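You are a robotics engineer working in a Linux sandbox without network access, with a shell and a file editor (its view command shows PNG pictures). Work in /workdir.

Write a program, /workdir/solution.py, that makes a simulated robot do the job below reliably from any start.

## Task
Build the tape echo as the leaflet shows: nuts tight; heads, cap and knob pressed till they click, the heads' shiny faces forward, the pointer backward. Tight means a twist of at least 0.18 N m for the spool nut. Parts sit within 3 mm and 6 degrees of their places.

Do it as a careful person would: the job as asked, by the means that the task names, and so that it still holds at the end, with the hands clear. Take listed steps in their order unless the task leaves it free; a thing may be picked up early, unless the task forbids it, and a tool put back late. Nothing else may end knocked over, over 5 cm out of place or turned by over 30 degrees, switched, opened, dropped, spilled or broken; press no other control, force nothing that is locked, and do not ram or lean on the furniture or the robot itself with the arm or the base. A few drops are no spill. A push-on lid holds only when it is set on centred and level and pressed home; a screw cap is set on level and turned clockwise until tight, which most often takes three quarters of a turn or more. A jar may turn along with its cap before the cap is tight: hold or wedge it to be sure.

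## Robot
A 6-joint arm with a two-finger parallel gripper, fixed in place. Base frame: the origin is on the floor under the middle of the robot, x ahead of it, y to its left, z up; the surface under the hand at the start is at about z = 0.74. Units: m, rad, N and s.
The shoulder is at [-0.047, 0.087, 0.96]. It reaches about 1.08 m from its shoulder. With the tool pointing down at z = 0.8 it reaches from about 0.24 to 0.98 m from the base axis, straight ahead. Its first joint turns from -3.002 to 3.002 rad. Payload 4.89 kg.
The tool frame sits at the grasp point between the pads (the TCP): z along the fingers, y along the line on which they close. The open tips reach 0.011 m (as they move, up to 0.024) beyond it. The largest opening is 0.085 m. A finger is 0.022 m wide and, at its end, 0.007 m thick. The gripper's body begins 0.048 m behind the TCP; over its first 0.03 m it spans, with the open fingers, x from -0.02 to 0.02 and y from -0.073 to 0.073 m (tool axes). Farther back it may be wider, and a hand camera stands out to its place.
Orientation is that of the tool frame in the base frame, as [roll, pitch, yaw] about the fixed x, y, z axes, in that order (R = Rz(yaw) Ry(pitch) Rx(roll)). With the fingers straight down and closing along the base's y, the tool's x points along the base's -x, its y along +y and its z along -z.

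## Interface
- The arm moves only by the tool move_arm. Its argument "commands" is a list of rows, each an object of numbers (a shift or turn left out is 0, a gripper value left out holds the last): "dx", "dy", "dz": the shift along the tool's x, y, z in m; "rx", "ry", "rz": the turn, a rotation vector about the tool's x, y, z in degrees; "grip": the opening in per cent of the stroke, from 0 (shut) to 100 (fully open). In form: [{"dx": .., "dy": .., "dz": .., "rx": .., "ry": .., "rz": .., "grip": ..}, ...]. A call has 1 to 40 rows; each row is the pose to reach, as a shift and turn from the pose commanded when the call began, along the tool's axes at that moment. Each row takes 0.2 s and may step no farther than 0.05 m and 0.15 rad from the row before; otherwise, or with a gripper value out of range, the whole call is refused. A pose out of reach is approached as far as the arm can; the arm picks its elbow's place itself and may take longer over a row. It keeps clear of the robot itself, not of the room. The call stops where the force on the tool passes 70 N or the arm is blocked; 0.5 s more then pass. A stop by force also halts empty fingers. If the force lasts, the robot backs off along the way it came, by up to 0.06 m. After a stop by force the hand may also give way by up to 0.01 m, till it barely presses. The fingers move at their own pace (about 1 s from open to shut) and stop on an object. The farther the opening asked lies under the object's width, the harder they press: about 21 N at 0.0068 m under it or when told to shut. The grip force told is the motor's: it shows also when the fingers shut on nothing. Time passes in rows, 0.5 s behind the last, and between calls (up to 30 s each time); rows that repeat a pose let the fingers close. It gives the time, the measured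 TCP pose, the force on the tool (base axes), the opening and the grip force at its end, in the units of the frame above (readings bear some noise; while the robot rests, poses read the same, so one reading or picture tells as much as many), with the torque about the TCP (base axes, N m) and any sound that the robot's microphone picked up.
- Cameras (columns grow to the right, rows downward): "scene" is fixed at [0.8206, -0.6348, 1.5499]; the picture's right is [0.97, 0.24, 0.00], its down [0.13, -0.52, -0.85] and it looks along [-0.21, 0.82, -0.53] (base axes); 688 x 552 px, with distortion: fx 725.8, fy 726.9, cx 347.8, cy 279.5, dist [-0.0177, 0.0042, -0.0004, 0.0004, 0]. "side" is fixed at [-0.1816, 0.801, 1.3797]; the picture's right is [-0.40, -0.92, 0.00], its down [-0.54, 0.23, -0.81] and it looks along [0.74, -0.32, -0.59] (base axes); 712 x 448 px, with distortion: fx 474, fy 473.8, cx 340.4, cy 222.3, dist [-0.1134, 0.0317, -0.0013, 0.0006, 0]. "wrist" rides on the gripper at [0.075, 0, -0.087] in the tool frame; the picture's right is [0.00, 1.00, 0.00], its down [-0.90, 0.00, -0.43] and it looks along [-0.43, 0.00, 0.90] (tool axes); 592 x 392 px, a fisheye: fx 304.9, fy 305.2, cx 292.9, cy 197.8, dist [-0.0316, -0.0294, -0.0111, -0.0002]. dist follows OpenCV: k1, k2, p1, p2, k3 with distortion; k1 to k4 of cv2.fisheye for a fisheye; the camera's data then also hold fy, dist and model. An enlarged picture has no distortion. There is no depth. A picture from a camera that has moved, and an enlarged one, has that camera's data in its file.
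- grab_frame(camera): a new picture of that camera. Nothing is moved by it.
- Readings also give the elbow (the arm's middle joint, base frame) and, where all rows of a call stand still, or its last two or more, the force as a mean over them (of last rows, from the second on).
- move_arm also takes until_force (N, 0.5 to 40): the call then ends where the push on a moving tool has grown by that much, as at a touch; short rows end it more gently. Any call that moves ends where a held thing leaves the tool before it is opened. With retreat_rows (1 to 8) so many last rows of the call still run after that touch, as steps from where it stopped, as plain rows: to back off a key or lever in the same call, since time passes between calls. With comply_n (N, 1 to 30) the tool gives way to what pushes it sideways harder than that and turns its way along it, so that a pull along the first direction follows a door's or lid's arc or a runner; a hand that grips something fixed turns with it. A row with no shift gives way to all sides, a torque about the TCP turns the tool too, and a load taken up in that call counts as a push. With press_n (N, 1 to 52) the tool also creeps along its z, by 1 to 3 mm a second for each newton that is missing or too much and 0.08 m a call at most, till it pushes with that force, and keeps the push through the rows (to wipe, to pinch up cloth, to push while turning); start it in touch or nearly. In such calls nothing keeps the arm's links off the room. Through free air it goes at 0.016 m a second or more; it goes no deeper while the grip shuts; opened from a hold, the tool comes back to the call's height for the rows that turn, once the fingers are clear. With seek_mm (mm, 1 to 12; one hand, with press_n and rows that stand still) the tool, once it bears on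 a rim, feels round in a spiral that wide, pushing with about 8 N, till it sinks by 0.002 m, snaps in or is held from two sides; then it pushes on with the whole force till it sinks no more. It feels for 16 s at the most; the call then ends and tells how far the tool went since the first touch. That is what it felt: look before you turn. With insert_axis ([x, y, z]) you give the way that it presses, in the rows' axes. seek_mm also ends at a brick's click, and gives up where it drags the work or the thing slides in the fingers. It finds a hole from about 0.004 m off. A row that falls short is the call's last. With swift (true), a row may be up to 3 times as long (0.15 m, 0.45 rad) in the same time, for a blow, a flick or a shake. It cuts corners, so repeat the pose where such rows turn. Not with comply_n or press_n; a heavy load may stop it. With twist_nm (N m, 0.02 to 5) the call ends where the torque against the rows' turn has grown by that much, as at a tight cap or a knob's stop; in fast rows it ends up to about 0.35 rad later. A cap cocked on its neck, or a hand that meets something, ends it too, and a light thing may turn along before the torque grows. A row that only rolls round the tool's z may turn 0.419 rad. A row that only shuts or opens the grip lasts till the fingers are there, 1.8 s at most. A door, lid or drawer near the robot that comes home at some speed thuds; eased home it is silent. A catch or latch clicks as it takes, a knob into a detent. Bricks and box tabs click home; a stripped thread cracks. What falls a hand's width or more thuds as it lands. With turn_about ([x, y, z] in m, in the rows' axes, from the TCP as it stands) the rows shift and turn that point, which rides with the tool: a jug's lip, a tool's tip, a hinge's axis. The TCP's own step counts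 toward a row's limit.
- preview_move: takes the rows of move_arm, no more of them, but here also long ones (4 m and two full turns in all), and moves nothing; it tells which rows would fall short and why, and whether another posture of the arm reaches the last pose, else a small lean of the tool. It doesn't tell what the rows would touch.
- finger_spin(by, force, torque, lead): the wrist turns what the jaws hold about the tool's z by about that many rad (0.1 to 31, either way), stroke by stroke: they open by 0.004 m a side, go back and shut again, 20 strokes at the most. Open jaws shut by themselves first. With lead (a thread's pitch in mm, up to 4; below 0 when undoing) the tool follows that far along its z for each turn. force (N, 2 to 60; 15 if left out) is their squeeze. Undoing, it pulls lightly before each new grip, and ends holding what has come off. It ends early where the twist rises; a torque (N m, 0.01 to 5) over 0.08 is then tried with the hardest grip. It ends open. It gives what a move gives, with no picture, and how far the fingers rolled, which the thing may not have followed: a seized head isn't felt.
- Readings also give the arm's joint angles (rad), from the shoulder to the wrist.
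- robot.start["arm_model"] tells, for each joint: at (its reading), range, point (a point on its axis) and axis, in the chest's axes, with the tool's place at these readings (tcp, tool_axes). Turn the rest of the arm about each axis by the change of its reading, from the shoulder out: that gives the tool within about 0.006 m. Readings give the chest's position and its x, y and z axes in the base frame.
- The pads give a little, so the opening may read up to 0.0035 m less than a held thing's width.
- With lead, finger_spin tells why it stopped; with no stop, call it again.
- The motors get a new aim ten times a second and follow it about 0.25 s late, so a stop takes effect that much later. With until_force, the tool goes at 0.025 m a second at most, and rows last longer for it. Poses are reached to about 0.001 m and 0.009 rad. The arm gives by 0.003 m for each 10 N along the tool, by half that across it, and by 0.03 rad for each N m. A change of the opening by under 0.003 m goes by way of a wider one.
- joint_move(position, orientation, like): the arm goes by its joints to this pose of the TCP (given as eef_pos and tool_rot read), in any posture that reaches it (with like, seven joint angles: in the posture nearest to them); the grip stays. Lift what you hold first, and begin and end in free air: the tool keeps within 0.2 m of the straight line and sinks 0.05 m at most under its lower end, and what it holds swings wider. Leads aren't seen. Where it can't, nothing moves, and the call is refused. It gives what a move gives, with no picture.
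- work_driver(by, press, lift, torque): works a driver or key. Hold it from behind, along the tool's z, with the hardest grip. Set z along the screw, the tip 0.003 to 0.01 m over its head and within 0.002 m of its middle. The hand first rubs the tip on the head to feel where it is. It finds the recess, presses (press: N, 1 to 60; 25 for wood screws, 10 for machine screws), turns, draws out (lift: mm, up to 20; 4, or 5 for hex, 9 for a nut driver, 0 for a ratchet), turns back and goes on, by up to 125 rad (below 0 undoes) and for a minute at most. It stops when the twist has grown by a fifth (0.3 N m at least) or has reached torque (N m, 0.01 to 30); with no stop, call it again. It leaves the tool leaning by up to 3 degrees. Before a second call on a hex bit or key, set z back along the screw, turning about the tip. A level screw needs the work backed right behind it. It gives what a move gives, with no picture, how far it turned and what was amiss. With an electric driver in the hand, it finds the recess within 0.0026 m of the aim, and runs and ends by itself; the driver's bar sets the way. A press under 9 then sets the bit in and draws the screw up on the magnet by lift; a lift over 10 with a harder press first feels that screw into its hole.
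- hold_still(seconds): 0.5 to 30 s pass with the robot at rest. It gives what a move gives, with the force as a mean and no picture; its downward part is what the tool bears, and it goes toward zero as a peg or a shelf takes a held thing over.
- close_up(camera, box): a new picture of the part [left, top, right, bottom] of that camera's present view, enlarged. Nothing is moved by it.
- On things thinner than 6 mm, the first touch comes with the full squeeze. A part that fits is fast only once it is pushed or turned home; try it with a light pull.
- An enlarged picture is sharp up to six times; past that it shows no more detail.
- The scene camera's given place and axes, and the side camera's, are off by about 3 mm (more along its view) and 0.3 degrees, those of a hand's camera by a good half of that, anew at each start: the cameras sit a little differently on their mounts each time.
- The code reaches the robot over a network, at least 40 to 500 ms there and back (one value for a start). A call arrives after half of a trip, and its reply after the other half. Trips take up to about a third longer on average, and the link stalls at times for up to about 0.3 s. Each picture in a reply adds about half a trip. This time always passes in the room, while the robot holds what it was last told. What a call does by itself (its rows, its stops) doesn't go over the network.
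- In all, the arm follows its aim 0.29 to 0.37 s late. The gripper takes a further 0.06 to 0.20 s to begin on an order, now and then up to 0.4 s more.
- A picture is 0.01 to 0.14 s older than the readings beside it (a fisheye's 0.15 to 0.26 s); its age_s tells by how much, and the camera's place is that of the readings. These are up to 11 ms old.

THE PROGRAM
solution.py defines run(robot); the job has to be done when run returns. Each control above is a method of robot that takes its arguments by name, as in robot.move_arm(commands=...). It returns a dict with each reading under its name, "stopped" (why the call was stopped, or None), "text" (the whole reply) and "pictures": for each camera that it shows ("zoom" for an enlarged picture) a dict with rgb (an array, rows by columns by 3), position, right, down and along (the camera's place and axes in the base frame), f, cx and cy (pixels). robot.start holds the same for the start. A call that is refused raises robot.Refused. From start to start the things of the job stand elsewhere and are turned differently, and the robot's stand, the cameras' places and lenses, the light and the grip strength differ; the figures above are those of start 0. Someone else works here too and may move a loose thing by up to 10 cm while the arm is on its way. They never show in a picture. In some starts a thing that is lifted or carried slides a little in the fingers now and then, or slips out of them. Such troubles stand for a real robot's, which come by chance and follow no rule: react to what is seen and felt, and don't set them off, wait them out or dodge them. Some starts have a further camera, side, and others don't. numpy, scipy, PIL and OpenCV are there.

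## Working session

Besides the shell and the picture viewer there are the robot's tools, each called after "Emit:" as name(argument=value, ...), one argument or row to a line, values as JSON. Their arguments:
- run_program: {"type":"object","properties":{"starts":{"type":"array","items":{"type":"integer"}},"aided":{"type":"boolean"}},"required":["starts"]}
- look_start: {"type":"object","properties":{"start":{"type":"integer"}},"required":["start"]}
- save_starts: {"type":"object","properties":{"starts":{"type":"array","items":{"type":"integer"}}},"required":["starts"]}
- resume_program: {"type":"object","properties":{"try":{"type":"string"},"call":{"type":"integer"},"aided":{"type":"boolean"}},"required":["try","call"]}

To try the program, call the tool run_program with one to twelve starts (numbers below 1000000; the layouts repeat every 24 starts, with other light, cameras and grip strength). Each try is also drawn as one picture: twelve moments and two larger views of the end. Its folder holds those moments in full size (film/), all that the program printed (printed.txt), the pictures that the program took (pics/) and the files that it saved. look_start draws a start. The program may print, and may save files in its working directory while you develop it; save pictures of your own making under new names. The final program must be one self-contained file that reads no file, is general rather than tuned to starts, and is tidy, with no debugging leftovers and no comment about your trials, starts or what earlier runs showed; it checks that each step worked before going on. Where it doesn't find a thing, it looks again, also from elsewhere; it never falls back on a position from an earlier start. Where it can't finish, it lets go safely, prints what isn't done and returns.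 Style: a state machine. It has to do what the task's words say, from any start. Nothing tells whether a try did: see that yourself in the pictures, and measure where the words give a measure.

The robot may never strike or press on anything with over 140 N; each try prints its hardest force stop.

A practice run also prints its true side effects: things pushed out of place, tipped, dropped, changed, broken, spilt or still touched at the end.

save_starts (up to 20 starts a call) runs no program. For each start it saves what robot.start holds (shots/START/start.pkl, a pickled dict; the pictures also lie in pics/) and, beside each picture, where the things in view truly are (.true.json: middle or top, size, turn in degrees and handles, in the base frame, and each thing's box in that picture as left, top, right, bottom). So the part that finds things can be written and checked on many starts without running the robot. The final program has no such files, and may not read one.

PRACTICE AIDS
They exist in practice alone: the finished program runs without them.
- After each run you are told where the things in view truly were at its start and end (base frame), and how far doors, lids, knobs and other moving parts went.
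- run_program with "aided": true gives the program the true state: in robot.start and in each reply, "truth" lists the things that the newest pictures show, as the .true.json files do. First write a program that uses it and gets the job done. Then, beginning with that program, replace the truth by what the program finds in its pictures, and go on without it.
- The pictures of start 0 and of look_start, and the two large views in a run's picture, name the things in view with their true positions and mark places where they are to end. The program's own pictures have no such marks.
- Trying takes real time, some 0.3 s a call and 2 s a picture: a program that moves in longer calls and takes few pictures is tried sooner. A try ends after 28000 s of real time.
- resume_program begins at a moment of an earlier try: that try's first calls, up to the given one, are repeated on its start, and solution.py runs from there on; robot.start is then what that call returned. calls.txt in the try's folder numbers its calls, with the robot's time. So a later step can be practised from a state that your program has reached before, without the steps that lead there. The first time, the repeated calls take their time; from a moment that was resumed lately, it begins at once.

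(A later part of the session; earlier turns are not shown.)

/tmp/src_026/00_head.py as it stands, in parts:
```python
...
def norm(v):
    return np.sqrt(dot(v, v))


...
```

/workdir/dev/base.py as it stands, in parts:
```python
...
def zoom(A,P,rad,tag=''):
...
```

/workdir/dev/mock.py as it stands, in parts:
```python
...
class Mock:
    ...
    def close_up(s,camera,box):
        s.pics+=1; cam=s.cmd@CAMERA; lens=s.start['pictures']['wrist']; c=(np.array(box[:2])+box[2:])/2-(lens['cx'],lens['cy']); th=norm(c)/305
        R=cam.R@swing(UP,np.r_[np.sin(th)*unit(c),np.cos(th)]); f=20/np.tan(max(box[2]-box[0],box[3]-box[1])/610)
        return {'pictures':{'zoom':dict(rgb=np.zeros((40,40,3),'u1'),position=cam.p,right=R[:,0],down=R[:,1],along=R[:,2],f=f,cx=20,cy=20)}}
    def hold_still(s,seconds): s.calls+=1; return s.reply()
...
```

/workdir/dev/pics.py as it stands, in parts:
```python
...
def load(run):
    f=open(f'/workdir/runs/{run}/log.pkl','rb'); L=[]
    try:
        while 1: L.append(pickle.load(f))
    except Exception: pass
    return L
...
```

View /workdir/pics/l1.png

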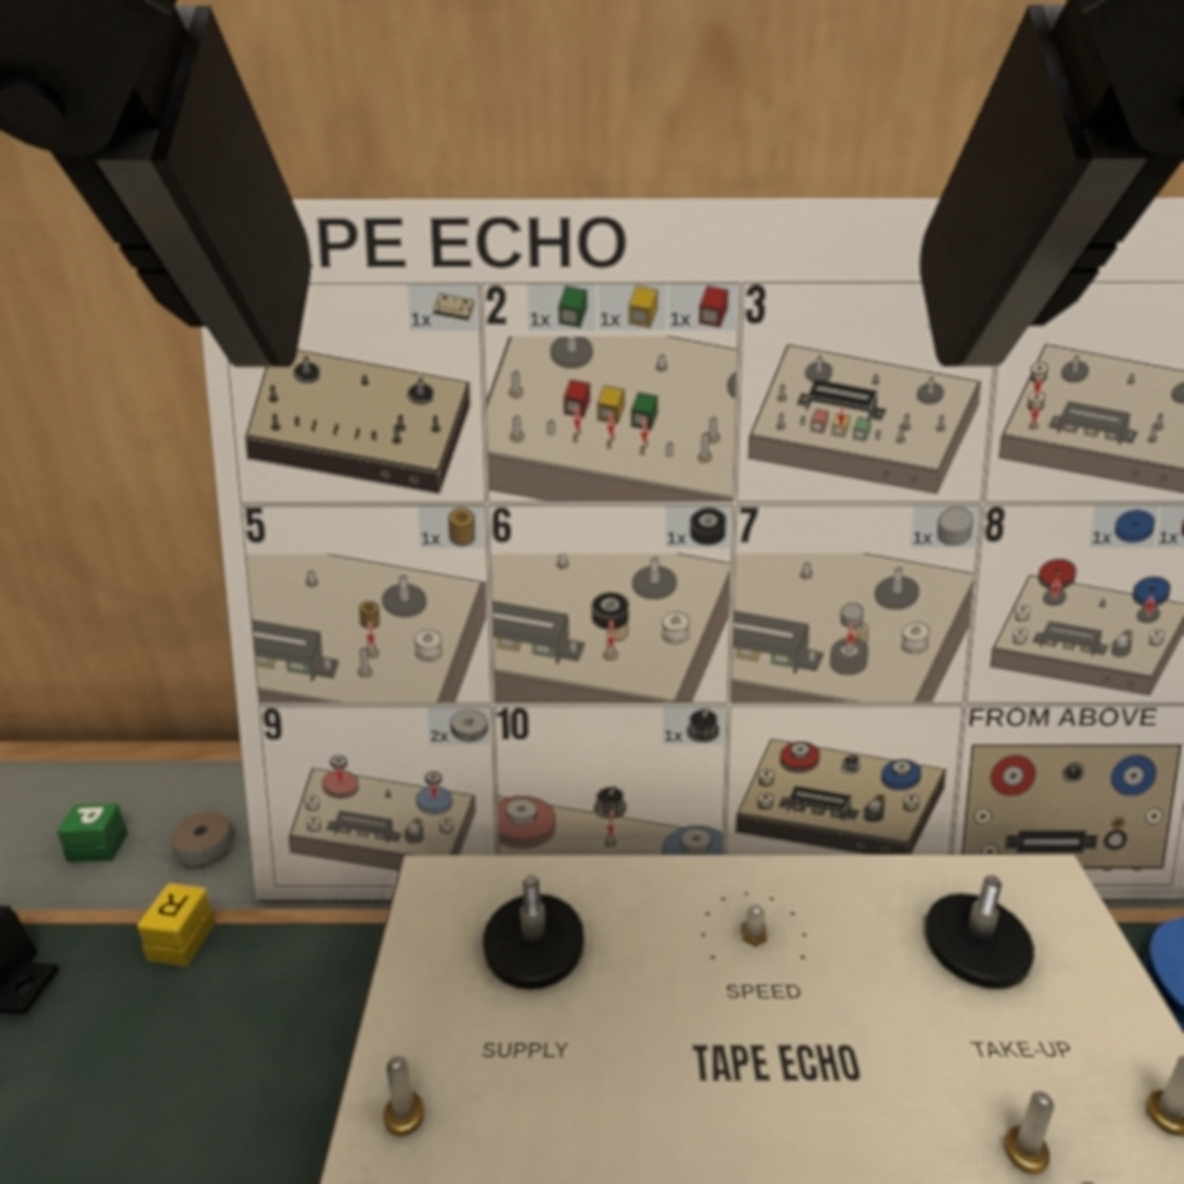

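```bash
cd /workdir; ls runs/029_start96/film runs/029_start96/pics | head -30; ls runs/029_start96/pics | wc -l; cat dev/pics.py; ls runs | head -20; python3 - <<'E'
import json,glob
f=sorted(glob.glob('shots/0/pics/*.true.json')+glob.glob('shots/0/*.true.json'))[0]
d=json.load(open(f))
print(f); print(json.dumps(d)[:1500])
E
```

```text
runs/029_start96/film:
00_0s.png
01_25s.png
02_76s.png
03_107s.png
04_157s.png
05_199s.png
06_283s.png
07_354s.png
08_488s.png
09_605s.png
10_791s.png
11_866s.png

runs/029_start96/pics:
000_scene.json
000_scene.png
000_side.json
000_side.png
000_wrist.json
000_wrist.png
001_zoom.json
001_zoom.png
003_zoom.json
003_zoom.png
006_zoom.json
006_zoom.png
008_zoom.json
008_zoom.png
011_zoom.json
262
"""usage: pics.py RUN n n n ... -> /tmp/p.png"""
import pickle,cv2,numpy as np,sys
def load(run):
    f=open(f'/workdir/runs/{run}/log.pkl','rb'); L=[]
    try:
        while 1: L.append(pickle.load(f))
    except Exception: pass
    return L
if __name__=='__main__':
    L=load(sys.argv[1]); ims=[]
    for n in map(int,sys.argv[2:]):
        d=[d for d in L if d['what']=='pic' and d['n']==n][0]
        im=cv2.imdecode(d['pic']['rgb'],1)[...,::-1]; h,w=im.shape[:2]; s=480/max(h,w)
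        im=cv2.resize(im,(int(w*s),int(h*s))); t=np.zeros((480,480,3),np.uint8); t[:im.shape[0],:im.shape[1]]=im
        cv2.putText(t,str(n)+' '+d['state'],(5,18),0,0.55,(0,255,255),1); ims.append(t)
    while len(ims)%3: ims.append(0*ims[0])
    cv2.imwrite('/tmp/p.png',np.vstack([np.hstack(ims[i:i+3]) for i in range(0,len(ims),3)]))
003_start0
004_start0
005_start0
006_start0
007_start0
008_start0
009_start0
010_start1
010_start15
010_start17
010_start2
010_start9
011_start0
012_start0
012_start1
012_start2
012_start3
012_start4
012_start5
013_start0
shots/0/pics/000_scene.true.json
{"time_s": 0.0, "things": [{"name": "head cover", "centre": [0.418, 0.792, 0.761], "size": [0.12, 0.034, 0.028], "yaw": 128.0, "tilt": 7, "foot_top_z": [0.74, 0.782], "box": [314, 212, 343, 240]}, {"name": "guide roller", "centre": [0.898, 0.355, 0.76], "size": [0.022, 0.021, 0.017], "yaw": 162.0, "tilt": 0, "foot_top_z": [0.752, 0.769], "box": [528, 368, 543, 385]}, {"name": "guide roller", "centre": [0.816, 0.348, 0.76], "size": [0.022, 0.021, 0.017], "yaw": -138.0, "tilt": 0, "foot_top_z": [0.752, 0.769], "box": [479, 363, 493, 380]}, {"name": "guide roller", "centre": [0.663, 0.212, 0.748], "size": [0.022, 0.021, 0.017], "yaw": -50.0, "tilt": 0, "foot_top_z": [0.74, 0.757], "box": [374, 407, 388, 425]}, {"name": "capstan sleeve", "centre": [0.809, 0.173, 0.749], "size": [0.016, 0.015, 0.018], "yaw": -30.0, "tilt": 0, "foot_top_z": [0.74, 0.758], "box": [464, 441, 477, 458]}, {"name": "pinch roller", "centre": [0.733, 0.338, 0.76], "size": [0.031, 0.029, 0.016], "yaw": -165.0, "tilt": 0, "foot_top_z": [0.752, 0.768], "box": [427, 358, 446, 377]}, {"name": "full spool", "centre": [0.269, 0.676, 0.755], "size": [0.058, 0.055, 0.013], "yaw": -151.0, "tilt": 19, "foot_top_z": [0.738, 0.772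], "box": [237, 233, 263, 254]}, {"name": "empty spool", "centre": [0.781, 0.414, 0.758], "size": [0.058, 0.055, 0.013], "yaw": -45.0, "tilt": 0, "foot_top_z": [0.752, 0.765], "box": [453, 334, 487, 359]}, {"name": "erase head", "centre": [0.593, 0.346, 0.756], "size": [0.018, 0.022, 0.021], 
```

```bash
cd /workdir; python3 - <<'E'
import json,glob,numpy as np,cv2
cov={90:(0.305,0.722,-47),91:(0.36,0.857,-16),92:(0.78,0.15,-90),93:(0.47,0.64,-21),94:(0.611,0.141,6),95:(0.571,0.687,-79),96:(0.418,0.792,128),97:(0.375,0.728,-45),98:(0.503,0.779,81),99:(0.357,0.651,-108),100:(0.481,0.622,-45),101:(0.41,0.693,-45)}
rows=[]
for s,(x,y,yaw) in cov.items():
    c=np.array([x,y,0.763]); n=np.array([-np.sin(np.radians(yaw)),np.cos(np.radians(yaw)),0])
    for f in sorted(glob.glob(f'runs/029_start{s}/pics/*zoom.json'))[:60]:
        d=json.load(open(f)); p=np.array(d['position']); a=np.array(d['along']); v=c-p; D=np.linalg.norm(v)
        if D<0.23 and v@a/D>0.985: rows.append((float(-v@n/D),f))
rows.sort()
print(len(rows)); sel=rows[:3]+rows[-3:]; print(sel)
ims=[]
for k,f in sel:
    im=cv2.imread(f.replace('.json','.png')); h,w=im.shape[:2]; s=480/max(h,w); im=cv2.resize(im,(int(w*s),int(h*s)))
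    im=(255*(im/255)**0.6).astype(np.uint8)
    t=np.zeros((480,480,3),np.uint8); t[:im.shape[0],:im.shape[1]]=im; cv2.putText(t,'%.2f'%k,(5,18),0,0.6,(0,255,255),1); ims.append(t)
cv2.imwrite('/tmp/cov.png',np.vstack([np.hstack(ims[:3]),np.hstack(ims[3:])]))
E
```

```text
14
[(-0.25976822242011416, 'runs/029_start94/pics/051_zoom.json'), (-0.25976822242011416, 'runs/029_start94/pics/052_zoom.json'), (-0.02009940485755378, 'runs/029_start97/pics/133_zoom.json'), (0.010150666314984898, 'runs/029_start100/pics/145_zoom.json'), (0.01141518850073799, 'runs/029_start94/pics/124_zoom.json'), (0.01635749777871839, 'runs/029_start98/pics/121_zoom.json')]
```

View /tmp/cov.png

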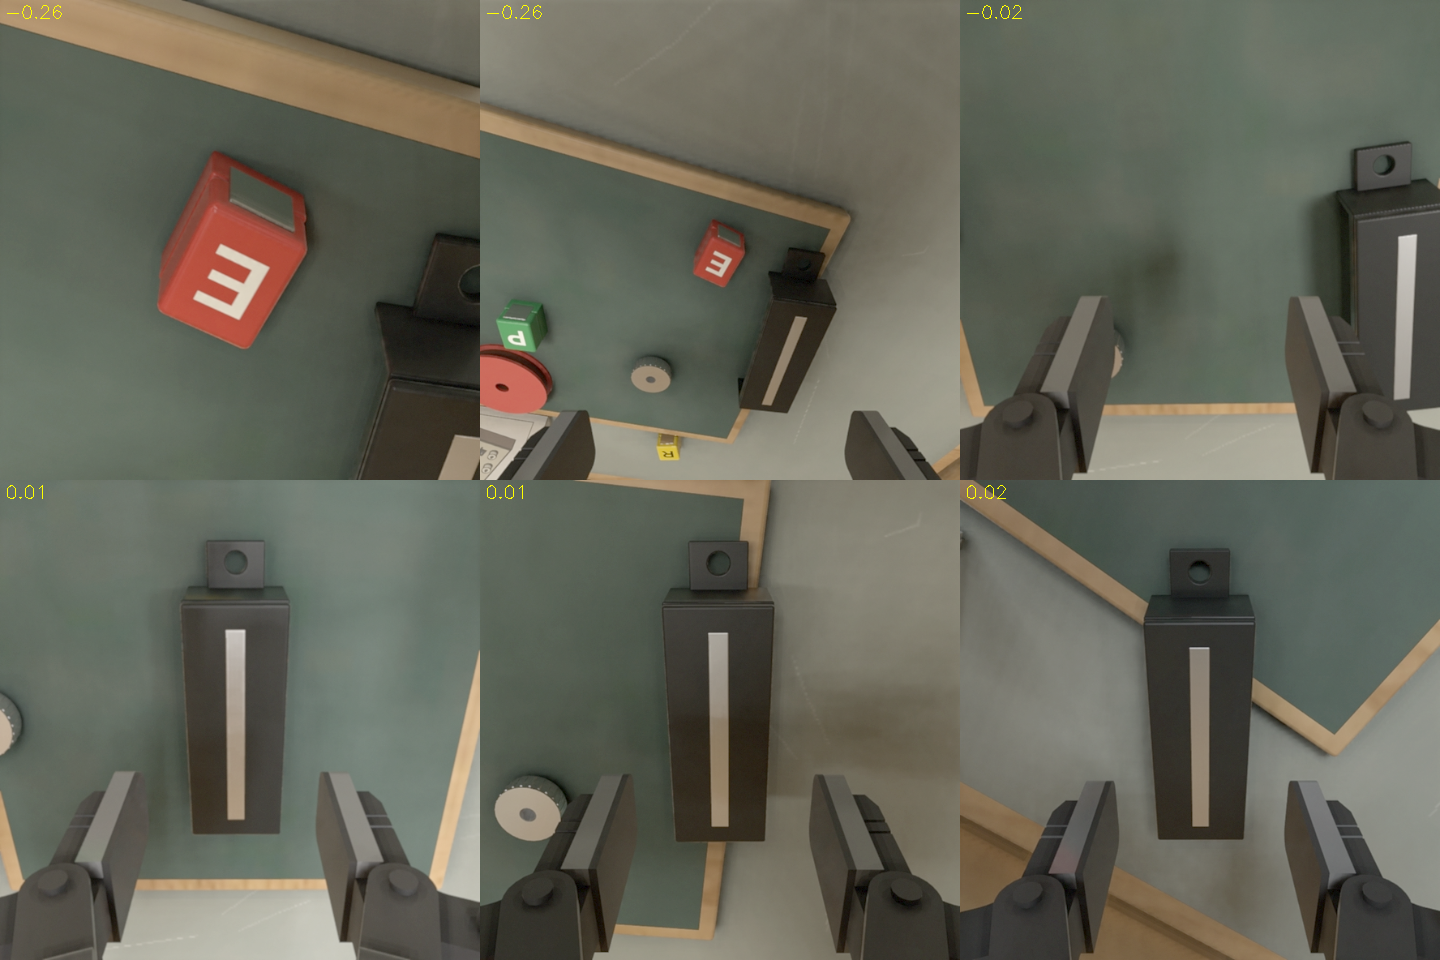

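```bash
cd /workdir; python3 - <<'E'
import json,glob,numpy as np,cv2
cov={90:(0.305,0.722,-47),91:(0.36,0.857,-16),92:(0.78,0.15,-90),93:(0.47,0.64,-21),94:(0.611,0.141,6),95:(0.571,0.687,-79),96:(0.418,0.792,128),97:(0.375,0.728,-45),98:(0.503,0.779,81),99:(0.357,0.651,-108),100:(0.481,0.622,-45),101:(0.41,0.693,-45)}
rows=[]
for s,(x,y,yaw) in cov.items():
    c=np.array([x,y,0.763]); n=np.array([-np.sin(np.radians(yaw)),np.cos(np.radians(yaw)),0])
    for f in sorted(glob.glob(f'runs/029_start{s}/pics/*zoom.json'))[20:45]:
        d=json.load(open(f)); p=np.array(d['position']); a=np.array(d['along']); v=c-p; D=np.linalg.norm(v)
        if D<0.33 and v@a/D>0.99: rows.append((round(float(-v@n/D),2),f))
rows.sort()
print(len(rows)); sel=rows[:6:2]+rows[-6::2]; print(sel)
ims=[]
for k,f in sel:
    im=cv2.imread(f.replace('.json','.png')); h,w=im.shape[:2]; s=480/max(h,w); im=cv2.resize(im,(int(w*s),int(h*s)))
    im=(255*(im/255)**0.6).astype(np.uint8)
    t=np.zeros((480,480,3),np.uint8); t[:im.shape[0],:im.shape[1]]=im; cv2.putText(t,'%.2f'%k,(5,18),0,0.6,(0,255,255),1); ims.append(t)
cv2.imwrite('/tmp/cov2.png',np.vstack([np.hstack(ims[:3]),np.hstack(ims[3:])]))
E
```

```text
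12
[(-0.61, 'runs/029_start90/pics/078_zoom.json'), (-0.02, 'runs/029_start97/pics/133_zoom.json'), (-0.01, 'runs/029_start91/pics/147_zoom.json'), (0.0, 'runs/029_start90/pics/125_zoom.json'), (0.01, 'runs/029_start100/pics/145_zoom.json'), (0.01, 'runs/029_start99/pics/128_zoom.json')]
```

View /tmp/cov2.png

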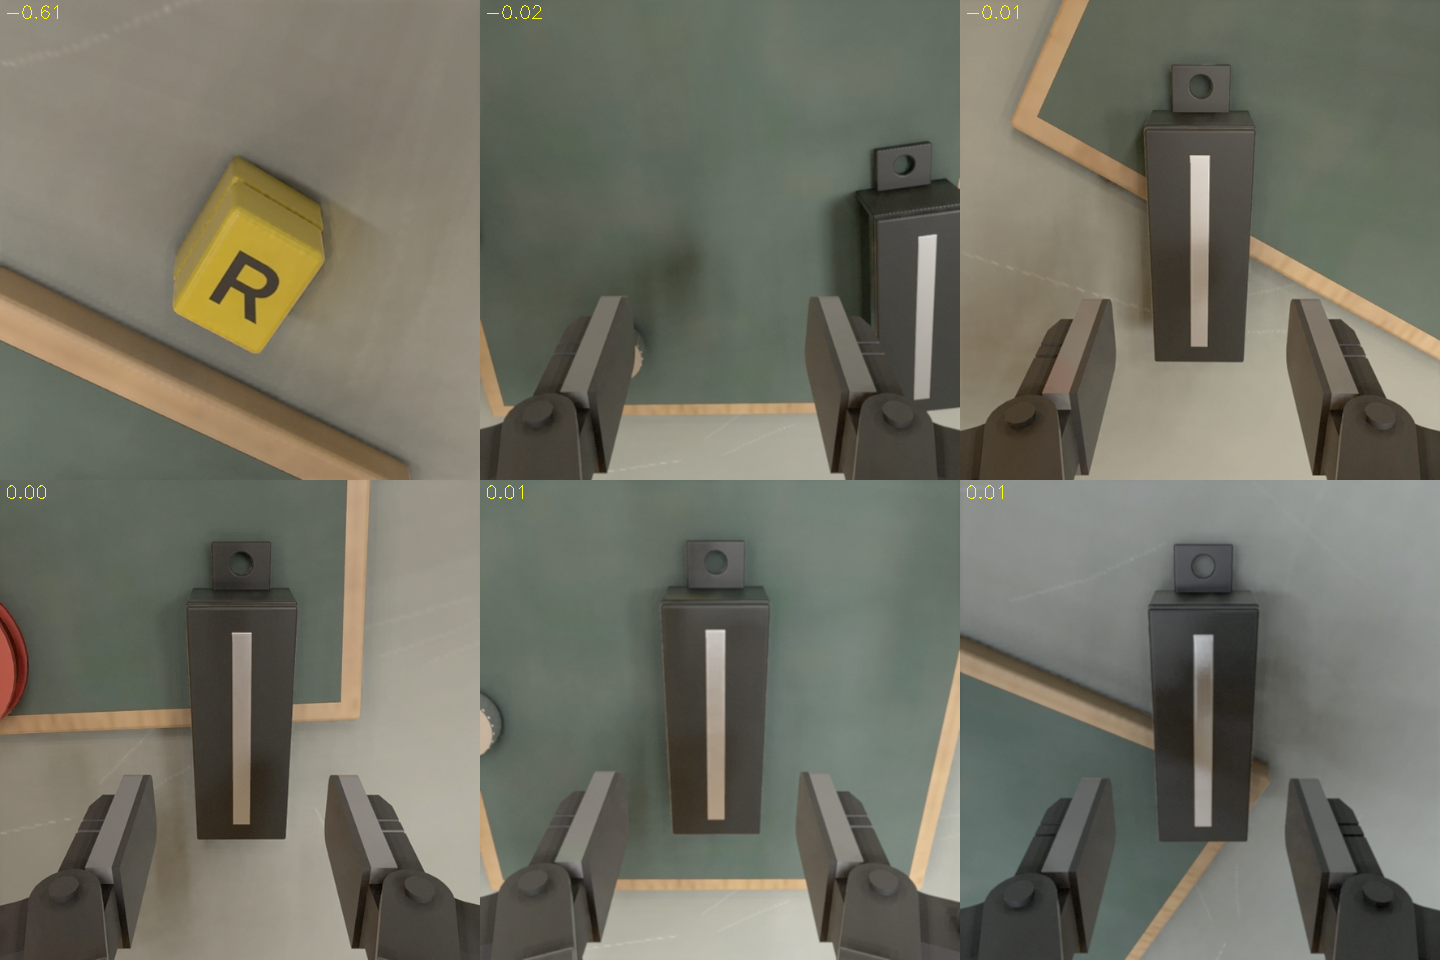

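```bash
cd /workdir; python3 - <<'E'
import json,glob,numpy as np,cv2
cov={96:(0.557,0.483,135),98:(0.591,0.446,135),90:(0.557,0.482,-45),99:(0.627,0.482,-45)}
start={96:(0.418,0.792,128),98:(0.503,0.779,81),90:(0.305,0.722,-47),99:(0.357,0.651,-108),91:(0.36,0.857,-16),92:(0.78,0.15,-90),93:(0.47,0.64,-21),94:(0.611,0.141,6),95:(0.571,0.687,-79)}
rows=[]
for tab,z,lo,hi in((cov,0.816,170,999),(start,0.763,0,125)):
  for s,(x,y,yaw) in tab.items():
    c=np.array([x,y,z]); n=np.array([-np.sin(np.radians(yaw)),np.cos(np.radians(yaw)),0])
    for f in sorted(glob.glob(f'runs/029_start{s}/pics/*zoom.json')):
        if not lo<=int(f.split('/')[-1][:3])<=hi: continue
        d=json.load(open(f)); p=np.array(d['position']); v=c-p; D=np.linalg.norm(v)
        q=np.array([v@d['right'],v@d['down'],v@d['along']]); u=d['cx']+d['f']*q[0]/q[2]; w=d['cy']+d['f']*q[1]/q[2]; r=d['f']*0.07/q[2]
        if D<0.33 and q[2]>0:
            im=cv2.imread(f.replace('.json','.png')); H,W=im.shape[:2]
            if 0.4*r<u<W-0.4*r and 0.4*r<w<H-0.4*r: rows.append((round(float(-v@n/D),2),f,int(u),int(w),int(r)))
rows.sort()
print(len(rows)); sel=rows[:3]+rows[-3:]; print(sel)
ims=[]
for k,f,u,w,r in sel:
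    im=cv2.imread(f.replace('.json','.png'))[max(w-r,0):w+r,max(u-r,0):u+r]; h,w=im.shape[:2]; s=480/max(h,w); im=cv2.resize(im,(int(w*s),int(h*s)))
    im=(255*(im/255)**0.6).astype(np.uint8)
    t=np.zeros((480,480,3),np.uint8); t[:im.shape[0],:im.shape[1]]=im; cv2.putText(t,'%.2f'%k,(5,18),0,0.6,(0,255,255),1); ims.append(t)
cv2.imwrite('/tmp/cov3.png',np.vstack([np.hstack(ims[:3]),np.hstack(ims[3:])]))
E
```

```text
37
[(-0.68, 'runs/029_start91/pics/097_zoom.json', 104, 484, 132), (-0.65, 'runs/029_start95/pics/072_zoom.json', 203, 499, 118), (-0.61, 'runs/029_start90/pics/079_zoom.json', 311, 483, 129), (0.59, 'runs/029_start90/pics/122_zoom.json', 291, 338, 203), (0.59, 'runs/029_start90/pics/123_zoom.json', 294, 321, 170), (0.63, 'runs/029_start99/pics/125_zoom.json', 295, 336, 203)]
```

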